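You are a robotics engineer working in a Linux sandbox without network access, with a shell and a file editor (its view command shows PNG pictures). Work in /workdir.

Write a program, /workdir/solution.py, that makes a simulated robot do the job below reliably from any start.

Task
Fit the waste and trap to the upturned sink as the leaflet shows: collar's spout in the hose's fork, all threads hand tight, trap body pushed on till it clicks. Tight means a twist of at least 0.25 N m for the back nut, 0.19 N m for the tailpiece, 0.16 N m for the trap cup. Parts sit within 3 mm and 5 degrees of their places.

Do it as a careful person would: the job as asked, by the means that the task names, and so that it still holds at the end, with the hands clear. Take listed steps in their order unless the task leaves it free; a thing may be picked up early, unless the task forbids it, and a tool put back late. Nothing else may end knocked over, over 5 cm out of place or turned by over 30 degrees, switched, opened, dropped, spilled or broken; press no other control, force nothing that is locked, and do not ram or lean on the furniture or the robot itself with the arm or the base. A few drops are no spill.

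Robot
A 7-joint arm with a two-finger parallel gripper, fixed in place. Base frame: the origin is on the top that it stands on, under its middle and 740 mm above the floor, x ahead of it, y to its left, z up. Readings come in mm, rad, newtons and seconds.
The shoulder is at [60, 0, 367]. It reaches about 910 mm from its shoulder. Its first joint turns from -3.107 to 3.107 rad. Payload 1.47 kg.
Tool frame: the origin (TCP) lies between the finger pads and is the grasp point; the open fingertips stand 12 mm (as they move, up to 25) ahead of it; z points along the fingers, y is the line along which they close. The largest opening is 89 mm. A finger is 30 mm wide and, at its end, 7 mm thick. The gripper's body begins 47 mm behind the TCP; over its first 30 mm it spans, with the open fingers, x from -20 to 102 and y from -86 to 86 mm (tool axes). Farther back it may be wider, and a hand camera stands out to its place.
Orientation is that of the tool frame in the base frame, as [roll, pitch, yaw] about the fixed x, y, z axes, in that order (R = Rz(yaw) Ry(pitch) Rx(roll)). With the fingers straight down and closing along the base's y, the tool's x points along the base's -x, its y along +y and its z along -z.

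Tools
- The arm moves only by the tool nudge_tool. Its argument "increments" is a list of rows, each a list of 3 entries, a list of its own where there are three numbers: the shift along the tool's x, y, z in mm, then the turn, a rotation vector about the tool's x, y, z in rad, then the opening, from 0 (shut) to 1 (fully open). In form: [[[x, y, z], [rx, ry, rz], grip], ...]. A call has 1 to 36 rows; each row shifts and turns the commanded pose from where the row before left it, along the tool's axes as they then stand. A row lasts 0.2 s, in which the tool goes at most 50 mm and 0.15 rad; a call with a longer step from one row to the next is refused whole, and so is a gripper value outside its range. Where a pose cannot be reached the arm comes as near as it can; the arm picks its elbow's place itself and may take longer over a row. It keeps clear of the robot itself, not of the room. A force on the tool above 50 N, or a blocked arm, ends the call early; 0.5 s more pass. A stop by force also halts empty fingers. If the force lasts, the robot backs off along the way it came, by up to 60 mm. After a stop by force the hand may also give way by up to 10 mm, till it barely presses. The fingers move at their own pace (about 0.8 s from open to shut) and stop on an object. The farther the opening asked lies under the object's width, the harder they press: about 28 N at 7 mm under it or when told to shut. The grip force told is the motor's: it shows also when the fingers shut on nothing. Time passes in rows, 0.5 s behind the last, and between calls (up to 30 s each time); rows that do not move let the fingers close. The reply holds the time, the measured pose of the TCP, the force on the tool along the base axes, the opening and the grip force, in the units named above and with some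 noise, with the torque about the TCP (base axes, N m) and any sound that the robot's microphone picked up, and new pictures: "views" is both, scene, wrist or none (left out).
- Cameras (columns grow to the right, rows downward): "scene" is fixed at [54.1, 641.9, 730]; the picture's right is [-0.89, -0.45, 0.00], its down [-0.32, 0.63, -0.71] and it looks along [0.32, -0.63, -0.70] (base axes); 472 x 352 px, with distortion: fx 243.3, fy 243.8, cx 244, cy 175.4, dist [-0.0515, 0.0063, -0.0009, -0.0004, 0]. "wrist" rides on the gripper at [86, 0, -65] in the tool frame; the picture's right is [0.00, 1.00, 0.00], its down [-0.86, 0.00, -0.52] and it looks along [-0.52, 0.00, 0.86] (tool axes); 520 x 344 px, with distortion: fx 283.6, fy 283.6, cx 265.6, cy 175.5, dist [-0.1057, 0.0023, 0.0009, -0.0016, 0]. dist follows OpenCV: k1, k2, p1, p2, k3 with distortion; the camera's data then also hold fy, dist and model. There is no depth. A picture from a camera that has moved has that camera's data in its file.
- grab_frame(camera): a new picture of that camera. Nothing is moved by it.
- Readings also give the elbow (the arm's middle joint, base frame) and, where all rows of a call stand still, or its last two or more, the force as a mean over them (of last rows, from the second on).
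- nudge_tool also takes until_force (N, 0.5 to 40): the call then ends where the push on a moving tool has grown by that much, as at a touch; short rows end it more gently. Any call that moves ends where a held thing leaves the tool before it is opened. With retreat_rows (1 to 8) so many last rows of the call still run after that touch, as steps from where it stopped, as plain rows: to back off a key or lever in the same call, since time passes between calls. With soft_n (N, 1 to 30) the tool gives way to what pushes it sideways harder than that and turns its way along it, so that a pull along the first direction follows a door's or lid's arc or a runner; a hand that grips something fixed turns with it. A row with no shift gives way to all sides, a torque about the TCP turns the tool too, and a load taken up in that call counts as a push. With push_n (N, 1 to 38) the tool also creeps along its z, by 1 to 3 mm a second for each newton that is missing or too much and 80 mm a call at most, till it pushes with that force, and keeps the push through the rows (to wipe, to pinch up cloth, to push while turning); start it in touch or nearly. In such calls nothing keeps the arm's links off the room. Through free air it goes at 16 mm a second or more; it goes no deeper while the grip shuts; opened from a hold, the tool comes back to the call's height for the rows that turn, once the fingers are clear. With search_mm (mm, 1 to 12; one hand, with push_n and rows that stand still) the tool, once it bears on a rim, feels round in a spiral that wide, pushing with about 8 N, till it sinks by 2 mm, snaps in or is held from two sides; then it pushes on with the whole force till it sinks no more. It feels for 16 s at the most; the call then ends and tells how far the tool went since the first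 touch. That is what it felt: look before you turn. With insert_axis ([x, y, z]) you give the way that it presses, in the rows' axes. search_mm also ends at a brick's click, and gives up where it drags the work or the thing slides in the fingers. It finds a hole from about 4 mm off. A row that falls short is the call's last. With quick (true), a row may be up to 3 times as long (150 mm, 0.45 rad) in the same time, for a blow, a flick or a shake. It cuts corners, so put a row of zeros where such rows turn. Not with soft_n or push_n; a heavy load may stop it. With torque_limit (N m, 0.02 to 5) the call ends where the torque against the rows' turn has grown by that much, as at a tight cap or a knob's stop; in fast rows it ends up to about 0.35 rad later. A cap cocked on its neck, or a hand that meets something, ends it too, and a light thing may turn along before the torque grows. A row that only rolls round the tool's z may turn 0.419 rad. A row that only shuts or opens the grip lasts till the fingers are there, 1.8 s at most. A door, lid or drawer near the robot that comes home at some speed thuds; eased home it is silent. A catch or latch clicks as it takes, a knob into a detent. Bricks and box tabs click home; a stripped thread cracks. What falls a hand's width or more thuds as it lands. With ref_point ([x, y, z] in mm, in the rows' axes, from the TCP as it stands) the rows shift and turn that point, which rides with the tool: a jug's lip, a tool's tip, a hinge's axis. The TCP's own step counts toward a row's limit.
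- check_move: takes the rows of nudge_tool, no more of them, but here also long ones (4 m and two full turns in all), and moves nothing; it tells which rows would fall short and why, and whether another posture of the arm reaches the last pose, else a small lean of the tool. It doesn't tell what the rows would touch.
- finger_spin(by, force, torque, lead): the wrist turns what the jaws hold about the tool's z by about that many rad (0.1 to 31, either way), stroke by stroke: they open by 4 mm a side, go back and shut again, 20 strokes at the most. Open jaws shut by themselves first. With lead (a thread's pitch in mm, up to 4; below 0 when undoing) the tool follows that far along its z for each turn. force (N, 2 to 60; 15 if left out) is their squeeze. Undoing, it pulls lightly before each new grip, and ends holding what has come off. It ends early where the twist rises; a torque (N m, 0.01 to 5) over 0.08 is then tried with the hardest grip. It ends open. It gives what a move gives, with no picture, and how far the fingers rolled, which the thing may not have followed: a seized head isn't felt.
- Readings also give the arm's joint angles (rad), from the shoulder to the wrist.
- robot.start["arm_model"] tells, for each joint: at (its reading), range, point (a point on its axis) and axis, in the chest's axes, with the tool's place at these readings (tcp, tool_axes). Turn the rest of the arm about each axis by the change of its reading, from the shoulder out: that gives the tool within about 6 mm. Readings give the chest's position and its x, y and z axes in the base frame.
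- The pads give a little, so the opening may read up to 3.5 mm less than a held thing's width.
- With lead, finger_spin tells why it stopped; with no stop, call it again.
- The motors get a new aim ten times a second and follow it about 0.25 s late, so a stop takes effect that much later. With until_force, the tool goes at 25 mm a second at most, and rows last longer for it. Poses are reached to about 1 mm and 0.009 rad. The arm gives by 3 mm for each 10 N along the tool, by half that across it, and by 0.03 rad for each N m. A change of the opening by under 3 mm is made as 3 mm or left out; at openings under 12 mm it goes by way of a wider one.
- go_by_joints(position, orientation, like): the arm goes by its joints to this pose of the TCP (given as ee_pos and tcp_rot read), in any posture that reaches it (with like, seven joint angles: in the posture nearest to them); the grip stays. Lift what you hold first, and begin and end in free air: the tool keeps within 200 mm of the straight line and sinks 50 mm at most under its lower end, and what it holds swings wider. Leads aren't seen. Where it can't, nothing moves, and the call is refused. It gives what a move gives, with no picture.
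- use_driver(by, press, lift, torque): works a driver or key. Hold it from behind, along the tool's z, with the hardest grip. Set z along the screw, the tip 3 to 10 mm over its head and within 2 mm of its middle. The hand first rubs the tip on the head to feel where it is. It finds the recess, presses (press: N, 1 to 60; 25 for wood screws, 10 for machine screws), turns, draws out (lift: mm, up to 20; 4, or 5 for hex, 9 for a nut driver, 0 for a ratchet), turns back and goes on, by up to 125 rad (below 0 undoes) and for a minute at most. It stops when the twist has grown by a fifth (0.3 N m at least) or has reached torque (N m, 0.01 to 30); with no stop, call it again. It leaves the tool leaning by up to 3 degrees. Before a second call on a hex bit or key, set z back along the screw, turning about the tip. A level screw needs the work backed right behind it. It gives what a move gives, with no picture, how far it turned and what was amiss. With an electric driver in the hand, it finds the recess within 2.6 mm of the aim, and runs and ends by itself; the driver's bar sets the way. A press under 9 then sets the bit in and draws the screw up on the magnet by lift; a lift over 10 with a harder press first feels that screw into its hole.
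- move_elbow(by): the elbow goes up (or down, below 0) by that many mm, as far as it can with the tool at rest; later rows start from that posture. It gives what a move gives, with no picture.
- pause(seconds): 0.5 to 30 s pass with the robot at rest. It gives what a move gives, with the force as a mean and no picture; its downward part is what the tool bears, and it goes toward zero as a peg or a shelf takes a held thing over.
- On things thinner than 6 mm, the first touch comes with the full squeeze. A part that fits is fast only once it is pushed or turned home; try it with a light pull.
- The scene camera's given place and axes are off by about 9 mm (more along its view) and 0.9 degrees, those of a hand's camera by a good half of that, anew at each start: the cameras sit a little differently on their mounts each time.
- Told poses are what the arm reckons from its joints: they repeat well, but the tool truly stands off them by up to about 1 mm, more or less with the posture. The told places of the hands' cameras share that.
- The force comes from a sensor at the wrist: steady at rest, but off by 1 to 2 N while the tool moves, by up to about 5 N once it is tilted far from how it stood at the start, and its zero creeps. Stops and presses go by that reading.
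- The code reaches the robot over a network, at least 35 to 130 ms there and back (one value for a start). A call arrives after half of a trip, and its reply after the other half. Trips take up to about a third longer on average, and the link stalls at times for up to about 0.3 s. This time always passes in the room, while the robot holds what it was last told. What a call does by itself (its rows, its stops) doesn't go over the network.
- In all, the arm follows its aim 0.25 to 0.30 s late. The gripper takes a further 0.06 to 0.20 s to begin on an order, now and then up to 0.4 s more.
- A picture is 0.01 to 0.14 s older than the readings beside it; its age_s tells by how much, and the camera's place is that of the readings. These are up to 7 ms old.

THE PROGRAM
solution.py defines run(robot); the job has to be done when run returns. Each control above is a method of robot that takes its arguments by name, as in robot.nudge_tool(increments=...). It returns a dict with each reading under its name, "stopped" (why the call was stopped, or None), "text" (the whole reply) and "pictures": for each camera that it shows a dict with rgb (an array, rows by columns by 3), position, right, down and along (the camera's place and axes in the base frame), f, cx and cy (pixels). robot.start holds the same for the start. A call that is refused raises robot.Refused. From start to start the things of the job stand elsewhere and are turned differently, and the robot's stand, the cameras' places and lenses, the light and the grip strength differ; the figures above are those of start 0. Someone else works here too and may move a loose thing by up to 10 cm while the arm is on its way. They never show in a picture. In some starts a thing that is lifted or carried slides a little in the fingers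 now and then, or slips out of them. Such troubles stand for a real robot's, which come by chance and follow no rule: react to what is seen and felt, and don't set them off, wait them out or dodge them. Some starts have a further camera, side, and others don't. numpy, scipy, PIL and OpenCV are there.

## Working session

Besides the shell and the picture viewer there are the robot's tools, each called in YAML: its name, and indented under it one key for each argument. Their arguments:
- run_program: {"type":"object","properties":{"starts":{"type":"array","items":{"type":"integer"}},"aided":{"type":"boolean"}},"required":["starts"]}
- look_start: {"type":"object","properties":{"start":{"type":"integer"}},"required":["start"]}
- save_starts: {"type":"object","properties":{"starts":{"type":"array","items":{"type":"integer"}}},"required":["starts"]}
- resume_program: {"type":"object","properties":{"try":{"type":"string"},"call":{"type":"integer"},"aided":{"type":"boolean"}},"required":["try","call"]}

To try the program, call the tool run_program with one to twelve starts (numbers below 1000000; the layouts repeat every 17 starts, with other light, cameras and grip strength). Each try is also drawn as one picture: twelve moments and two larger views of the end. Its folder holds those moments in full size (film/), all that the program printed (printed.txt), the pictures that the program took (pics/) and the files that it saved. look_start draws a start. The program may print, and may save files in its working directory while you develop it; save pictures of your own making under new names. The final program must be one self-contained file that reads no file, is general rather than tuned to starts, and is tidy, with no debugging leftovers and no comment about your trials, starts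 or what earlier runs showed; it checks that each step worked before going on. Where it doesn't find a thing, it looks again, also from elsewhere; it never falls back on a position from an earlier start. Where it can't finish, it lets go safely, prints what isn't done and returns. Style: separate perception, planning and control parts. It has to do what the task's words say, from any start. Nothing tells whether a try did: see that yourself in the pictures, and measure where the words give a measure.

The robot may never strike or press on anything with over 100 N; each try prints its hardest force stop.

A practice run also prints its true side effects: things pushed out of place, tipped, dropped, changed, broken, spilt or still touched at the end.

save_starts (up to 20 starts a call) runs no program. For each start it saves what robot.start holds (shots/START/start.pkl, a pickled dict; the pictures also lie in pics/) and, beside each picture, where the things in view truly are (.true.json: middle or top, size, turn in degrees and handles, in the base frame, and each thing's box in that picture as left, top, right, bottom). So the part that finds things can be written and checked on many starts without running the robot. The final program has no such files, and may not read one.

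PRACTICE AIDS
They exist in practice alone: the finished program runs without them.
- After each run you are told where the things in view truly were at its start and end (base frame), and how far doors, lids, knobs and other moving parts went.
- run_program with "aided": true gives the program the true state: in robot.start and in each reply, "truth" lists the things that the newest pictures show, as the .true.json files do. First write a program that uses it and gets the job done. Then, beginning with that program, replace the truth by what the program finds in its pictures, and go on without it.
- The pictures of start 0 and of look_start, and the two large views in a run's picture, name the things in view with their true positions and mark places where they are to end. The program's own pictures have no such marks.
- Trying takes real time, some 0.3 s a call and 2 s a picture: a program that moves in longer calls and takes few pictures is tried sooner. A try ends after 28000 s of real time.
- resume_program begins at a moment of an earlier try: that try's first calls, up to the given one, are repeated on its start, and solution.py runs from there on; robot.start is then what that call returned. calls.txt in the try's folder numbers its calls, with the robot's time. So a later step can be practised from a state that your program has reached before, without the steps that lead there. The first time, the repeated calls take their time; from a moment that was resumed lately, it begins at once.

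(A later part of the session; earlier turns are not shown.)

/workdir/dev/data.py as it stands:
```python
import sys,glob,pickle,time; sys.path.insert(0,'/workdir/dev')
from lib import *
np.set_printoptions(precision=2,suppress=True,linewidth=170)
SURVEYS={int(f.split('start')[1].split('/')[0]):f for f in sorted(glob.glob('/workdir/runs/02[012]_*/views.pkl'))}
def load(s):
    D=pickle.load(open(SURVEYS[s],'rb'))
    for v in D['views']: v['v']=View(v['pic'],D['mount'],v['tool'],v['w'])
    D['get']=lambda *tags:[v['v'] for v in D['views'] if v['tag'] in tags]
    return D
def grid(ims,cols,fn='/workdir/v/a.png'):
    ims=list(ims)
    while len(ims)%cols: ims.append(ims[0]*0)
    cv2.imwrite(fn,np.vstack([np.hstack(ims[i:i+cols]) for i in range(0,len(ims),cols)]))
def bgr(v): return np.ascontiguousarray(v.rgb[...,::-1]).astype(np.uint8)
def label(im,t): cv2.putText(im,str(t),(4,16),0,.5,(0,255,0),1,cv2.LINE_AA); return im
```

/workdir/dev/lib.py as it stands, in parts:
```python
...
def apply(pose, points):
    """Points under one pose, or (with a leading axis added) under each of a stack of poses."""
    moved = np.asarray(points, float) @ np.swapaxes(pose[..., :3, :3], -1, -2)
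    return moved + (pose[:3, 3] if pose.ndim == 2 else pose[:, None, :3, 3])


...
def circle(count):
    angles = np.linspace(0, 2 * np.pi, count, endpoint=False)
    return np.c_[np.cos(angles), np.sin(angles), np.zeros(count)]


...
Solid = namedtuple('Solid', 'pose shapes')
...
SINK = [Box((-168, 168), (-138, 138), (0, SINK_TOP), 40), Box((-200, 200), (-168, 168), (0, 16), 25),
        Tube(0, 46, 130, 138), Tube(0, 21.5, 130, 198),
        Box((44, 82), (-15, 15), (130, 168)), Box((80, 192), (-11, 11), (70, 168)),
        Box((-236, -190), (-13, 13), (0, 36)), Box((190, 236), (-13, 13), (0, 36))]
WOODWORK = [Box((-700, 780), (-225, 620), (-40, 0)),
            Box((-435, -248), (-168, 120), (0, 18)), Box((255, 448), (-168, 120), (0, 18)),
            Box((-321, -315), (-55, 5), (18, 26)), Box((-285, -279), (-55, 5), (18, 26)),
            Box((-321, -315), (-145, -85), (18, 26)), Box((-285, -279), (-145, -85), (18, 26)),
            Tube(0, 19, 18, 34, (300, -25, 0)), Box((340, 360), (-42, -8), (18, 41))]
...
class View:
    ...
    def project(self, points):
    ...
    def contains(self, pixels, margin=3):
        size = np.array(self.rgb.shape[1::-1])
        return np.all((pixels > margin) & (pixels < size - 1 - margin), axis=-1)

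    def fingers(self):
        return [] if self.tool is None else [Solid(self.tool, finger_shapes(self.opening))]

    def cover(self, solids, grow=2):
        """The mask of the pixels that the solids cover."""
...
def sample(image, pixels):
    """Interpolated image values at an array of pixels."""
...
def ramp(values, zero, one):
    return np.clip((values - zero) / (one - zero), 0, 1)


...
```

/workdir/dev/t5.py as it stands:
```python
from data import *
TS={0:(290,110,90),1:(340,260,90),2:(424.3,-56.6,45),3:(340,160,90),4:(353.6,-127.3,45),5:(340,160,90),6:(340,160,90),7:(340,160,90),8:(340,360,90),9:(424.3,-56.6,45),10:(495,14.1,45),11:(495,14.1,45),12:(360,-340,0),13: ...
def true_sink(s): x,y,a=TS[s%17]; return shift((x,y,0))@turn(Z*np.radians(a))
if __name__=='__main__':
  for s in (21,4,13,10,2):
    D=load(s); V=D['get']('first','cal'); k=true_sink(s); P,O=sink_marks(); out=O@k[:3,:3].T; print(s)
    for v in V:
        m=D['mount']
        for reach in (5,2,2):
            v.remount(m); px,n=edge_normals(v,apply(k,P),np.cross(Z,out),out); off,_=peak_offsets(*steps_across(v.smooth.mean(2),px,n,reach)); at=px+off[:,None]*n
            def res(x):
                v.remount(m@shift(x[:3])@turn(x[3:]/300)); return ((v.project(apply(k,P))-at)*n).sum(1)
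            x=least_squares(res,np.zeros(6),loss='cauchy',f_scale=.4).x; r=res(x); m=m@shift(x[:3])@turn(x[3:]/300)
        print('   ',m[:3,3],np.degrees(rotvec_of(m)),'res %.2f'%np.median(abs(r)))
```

View /workdir/v/a.png

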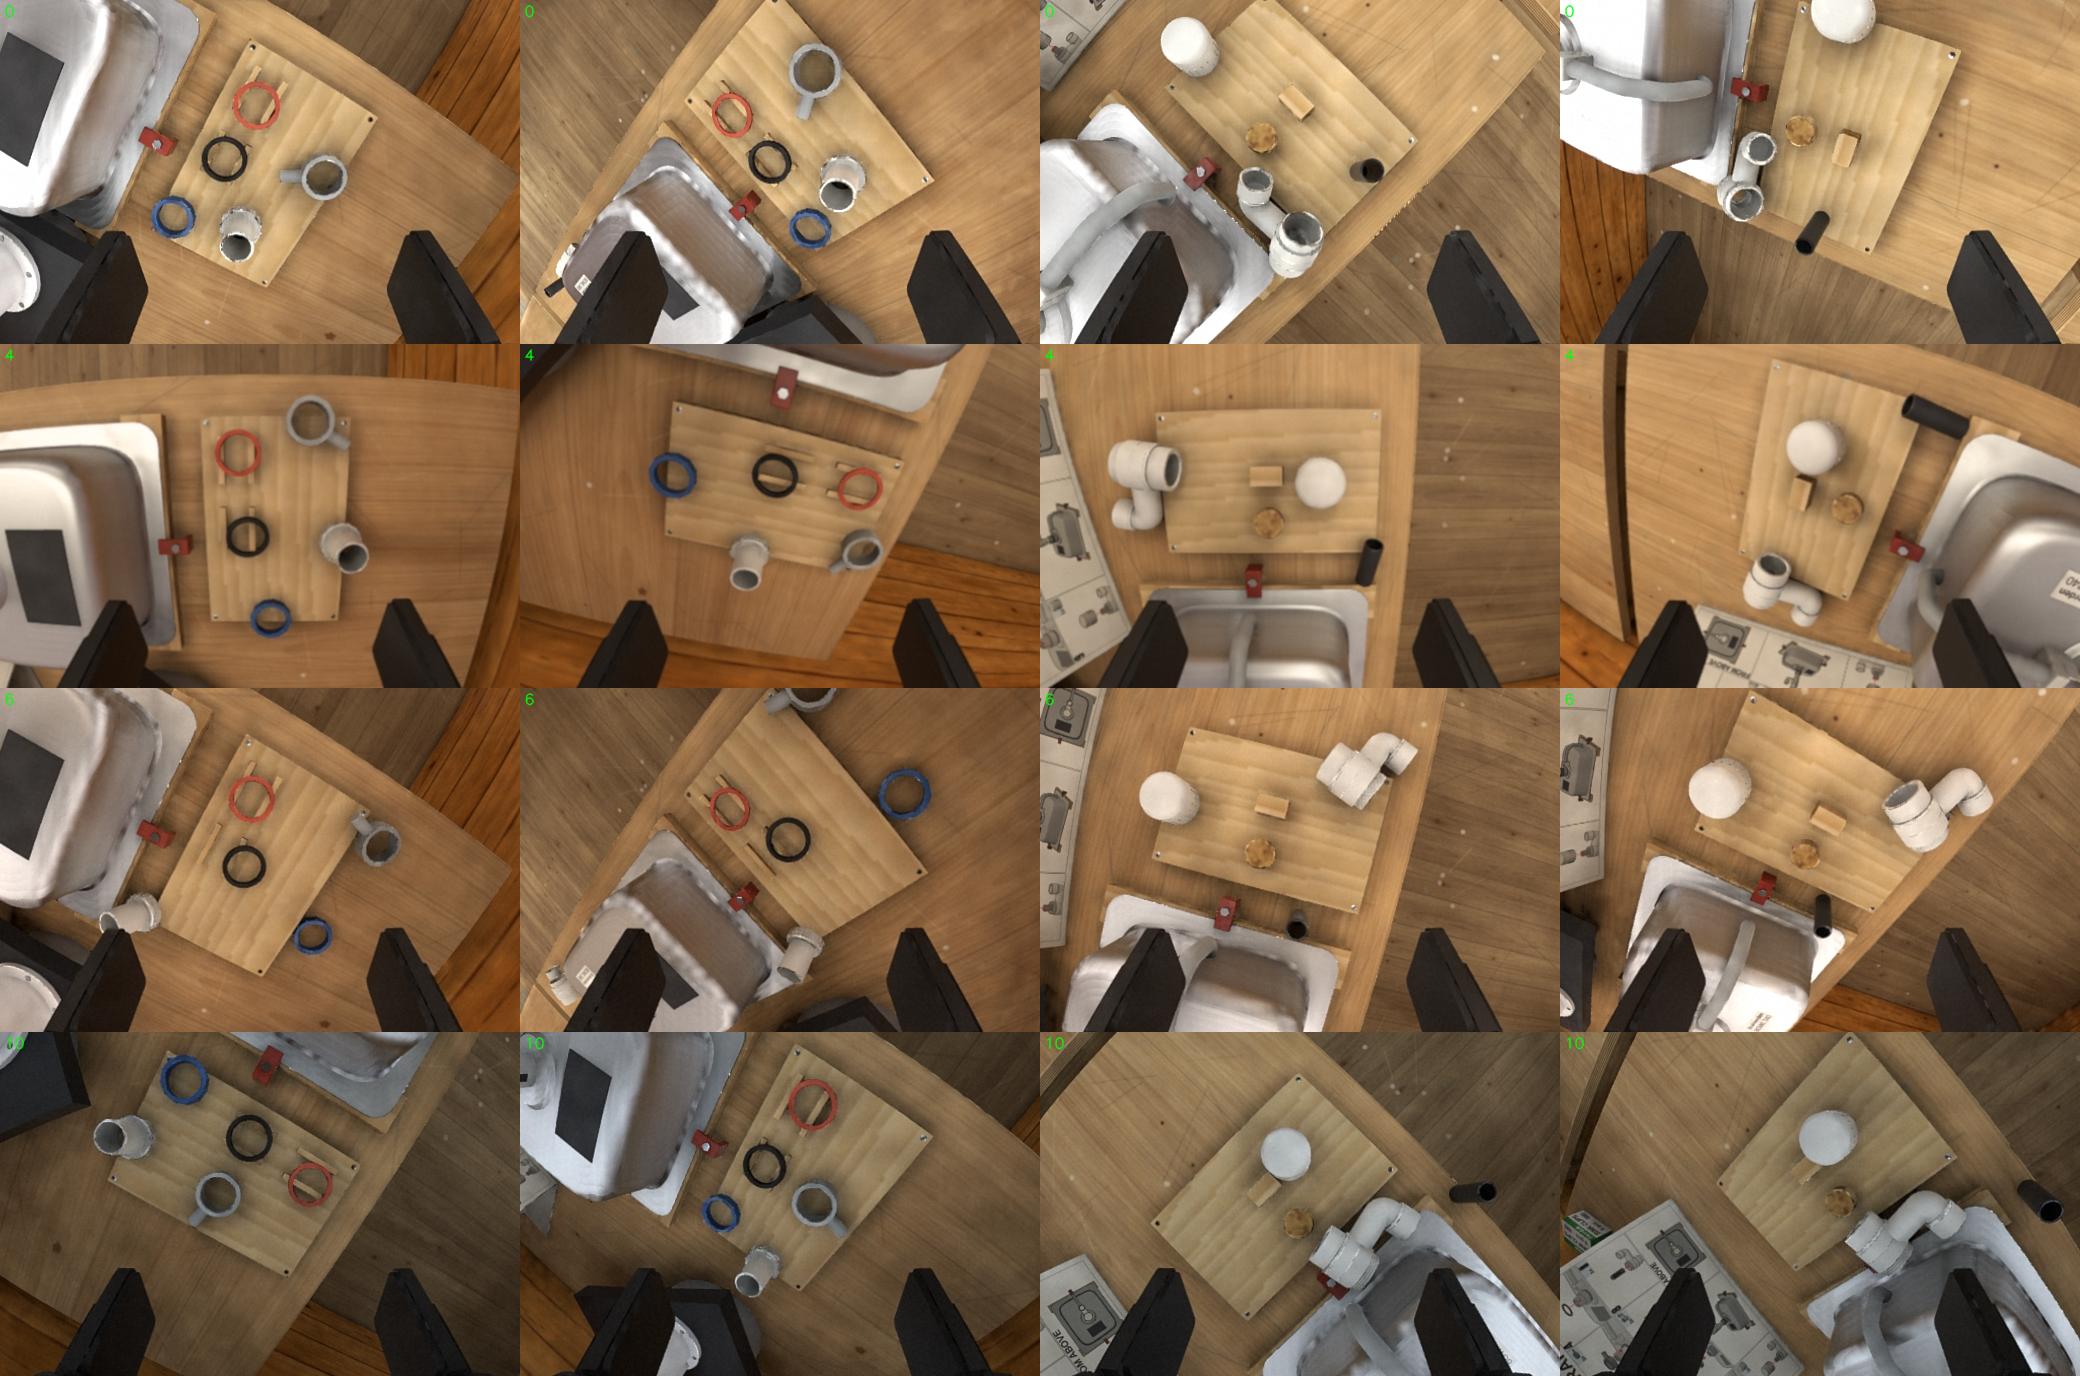

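```bash
cd /workdir && cat > dev/t12.py <<'EOF'
from data import *
ims=[]
for s,tag,i in ((0,'survey-1',0),(10,'survey1',0),(13,'survey-1',0),(6,'tailpiece',0)):
    D=load(s); v=D['get'](tag)[i]
    L=np.log(v.smooth+8); a=L[...,0]-L[...,2]; r=L[...,0]-L[...,1]; g=L[...,1]-L[...,2]; l=L.mean(2)
    m=v.cover([Solid(D['sink'],WOODWORK[:3])],0)&~v.cover(v.fingers()+[Solid(D['sink'],SINK)])
    print(s,[np.percentile(x[m],[10,50,90]) for x in (a,r-g,l)])
    cm=lambda x,lo,hi:cv2.applyColorMap((255*ramp(x,lo,hi)).astype(np.uint8),cv2.COLORMAP_JET)
    ims+=[bgr(v),cm(a-np.median(a[m]),-1,.25),cm(r-g-np.median((r-g)[m]),-.3,.7),cm(l-np.median(l[m]),-1.5,1)]
grid(ims,4)
EOF
python3 dev/t12.py
```

```text
0 [array([0.14, 0.61, 0.67]), array([-0.16, -0.12, -0.02]), array([4.66, 4.89, 5.16])]
10 [array([0.07, 0.49, 0.55]), array([-0.16, -0.14, -0.05]), array([4.47, 4.78, 4.95])]
13 [array([0.49, 0.69, 0.78]), array([-0.1 , -0.07,  0.01]), array([4.29, 4.61, 4.94])]
6 [array([0.14, 0.61, 0.76]), array([-0.14, -0.11,  0.04]), array([3.79, 4.6 , 5.02])]
```

View /workdir/v/a.png

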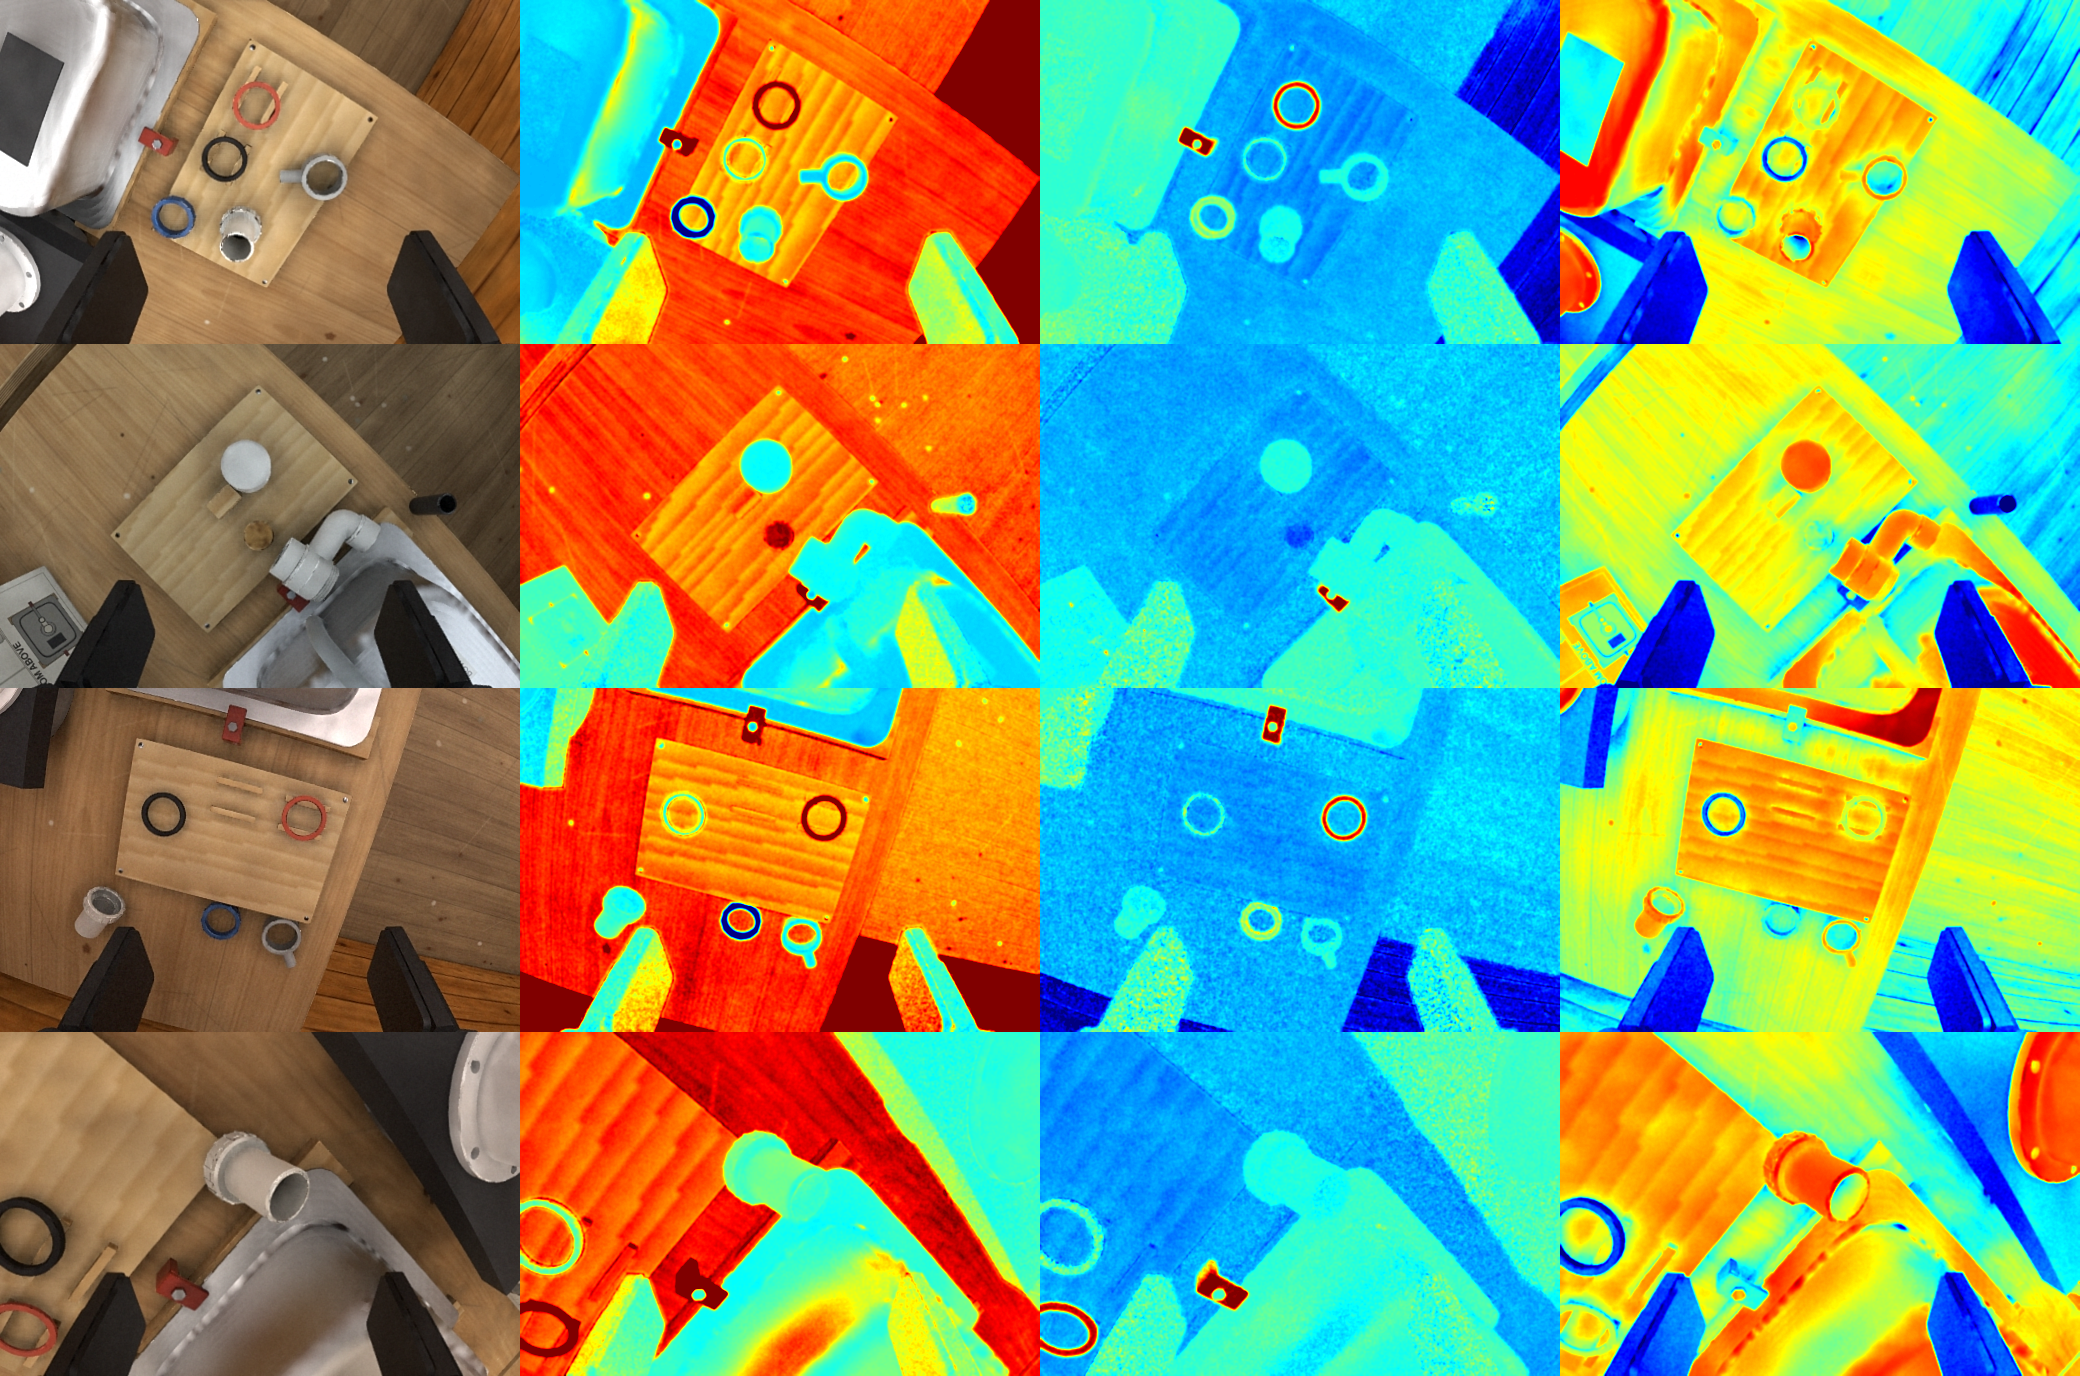

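```bash
cd /workdir && cat > dev/t13.py <<'EOF'
from t5 import *
VS=[]
for s in (0,1,3,5,6,7,8,12,13,14,16,17,23,30,9,11):
    D=load(s); VS+=[(D['sink'],d['v'],d['v'].cover(d['v'].fingers()),d['tag']) for d in D['views'] if d['tag'] not in ('first','cal')]
def ortho(u0,u1,v0,v1,z,mm):
    us,vs=np.arange(u0,u1,mm),np.arange(v1,v0,-mm); G=np.stack(np.broadcast_arrays(us[None],vs[:,None],z),-1); A=[]
    for k,v,m,tag in VS:
        c=apply(k,((u0+u1)/2,(v0+v1)/2,z))
        if not v.contains(v.project(c),40) or np.linalg.norm(c-v.eye)>420: continue
        px=v.project(apply(k,G)); I=sample(v.rgb,px)*(120/np.median(v.rgb)); I[~v.contains(px)|(sample(m.astype(np.float32),px)>0)]=np.nan; A.append(I.astype(np.float16))
        if len(A)>=40: break
    im=np.nan_to_num(np.nanmedian(np.array(A,np.float32),0))[...,::-1].clip(0,255).astype(np.uint8).copy()
    for u in range(int(np.ceil(u0/20))*20,u1,20):
        cv2.putText(im,str(u),(int((u-u0)/mm)-12,10),0,.33,(0,255,0)) if u%40==0 else 0
        for w in range(int(np.ceil(v0/20))*20,v1,20): cv2.circle(im,(int((u-u0)/mm),int((v1-w)/mm)),1,(255,0,0),-1)
    for w in range(int(np.ceil(v0/20))*20,v1,20): cv2.putText(im,str(w),(0,int((v1-w)/mm)+4),0,.33,(0,255,0))
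    return im
import warnings; warnings.simplefilter('ignore')
grid([ortho(-450,-150,-240,200,18,.55),ortho(160,460,-240,200,18,.55)],2)
grid([ortho(-340,-160,-160,30,z,.45) for z in (10,26,34,42)]+[ortho(190,370,-160,30,z,.45) for z in (10,26,34,42)],4,'/workdir/v/b.png')
EOF
time python3 dev/t13.py
```

```text
real	0m53.780s
user	0m47.594s
sys	0m7.561s
```

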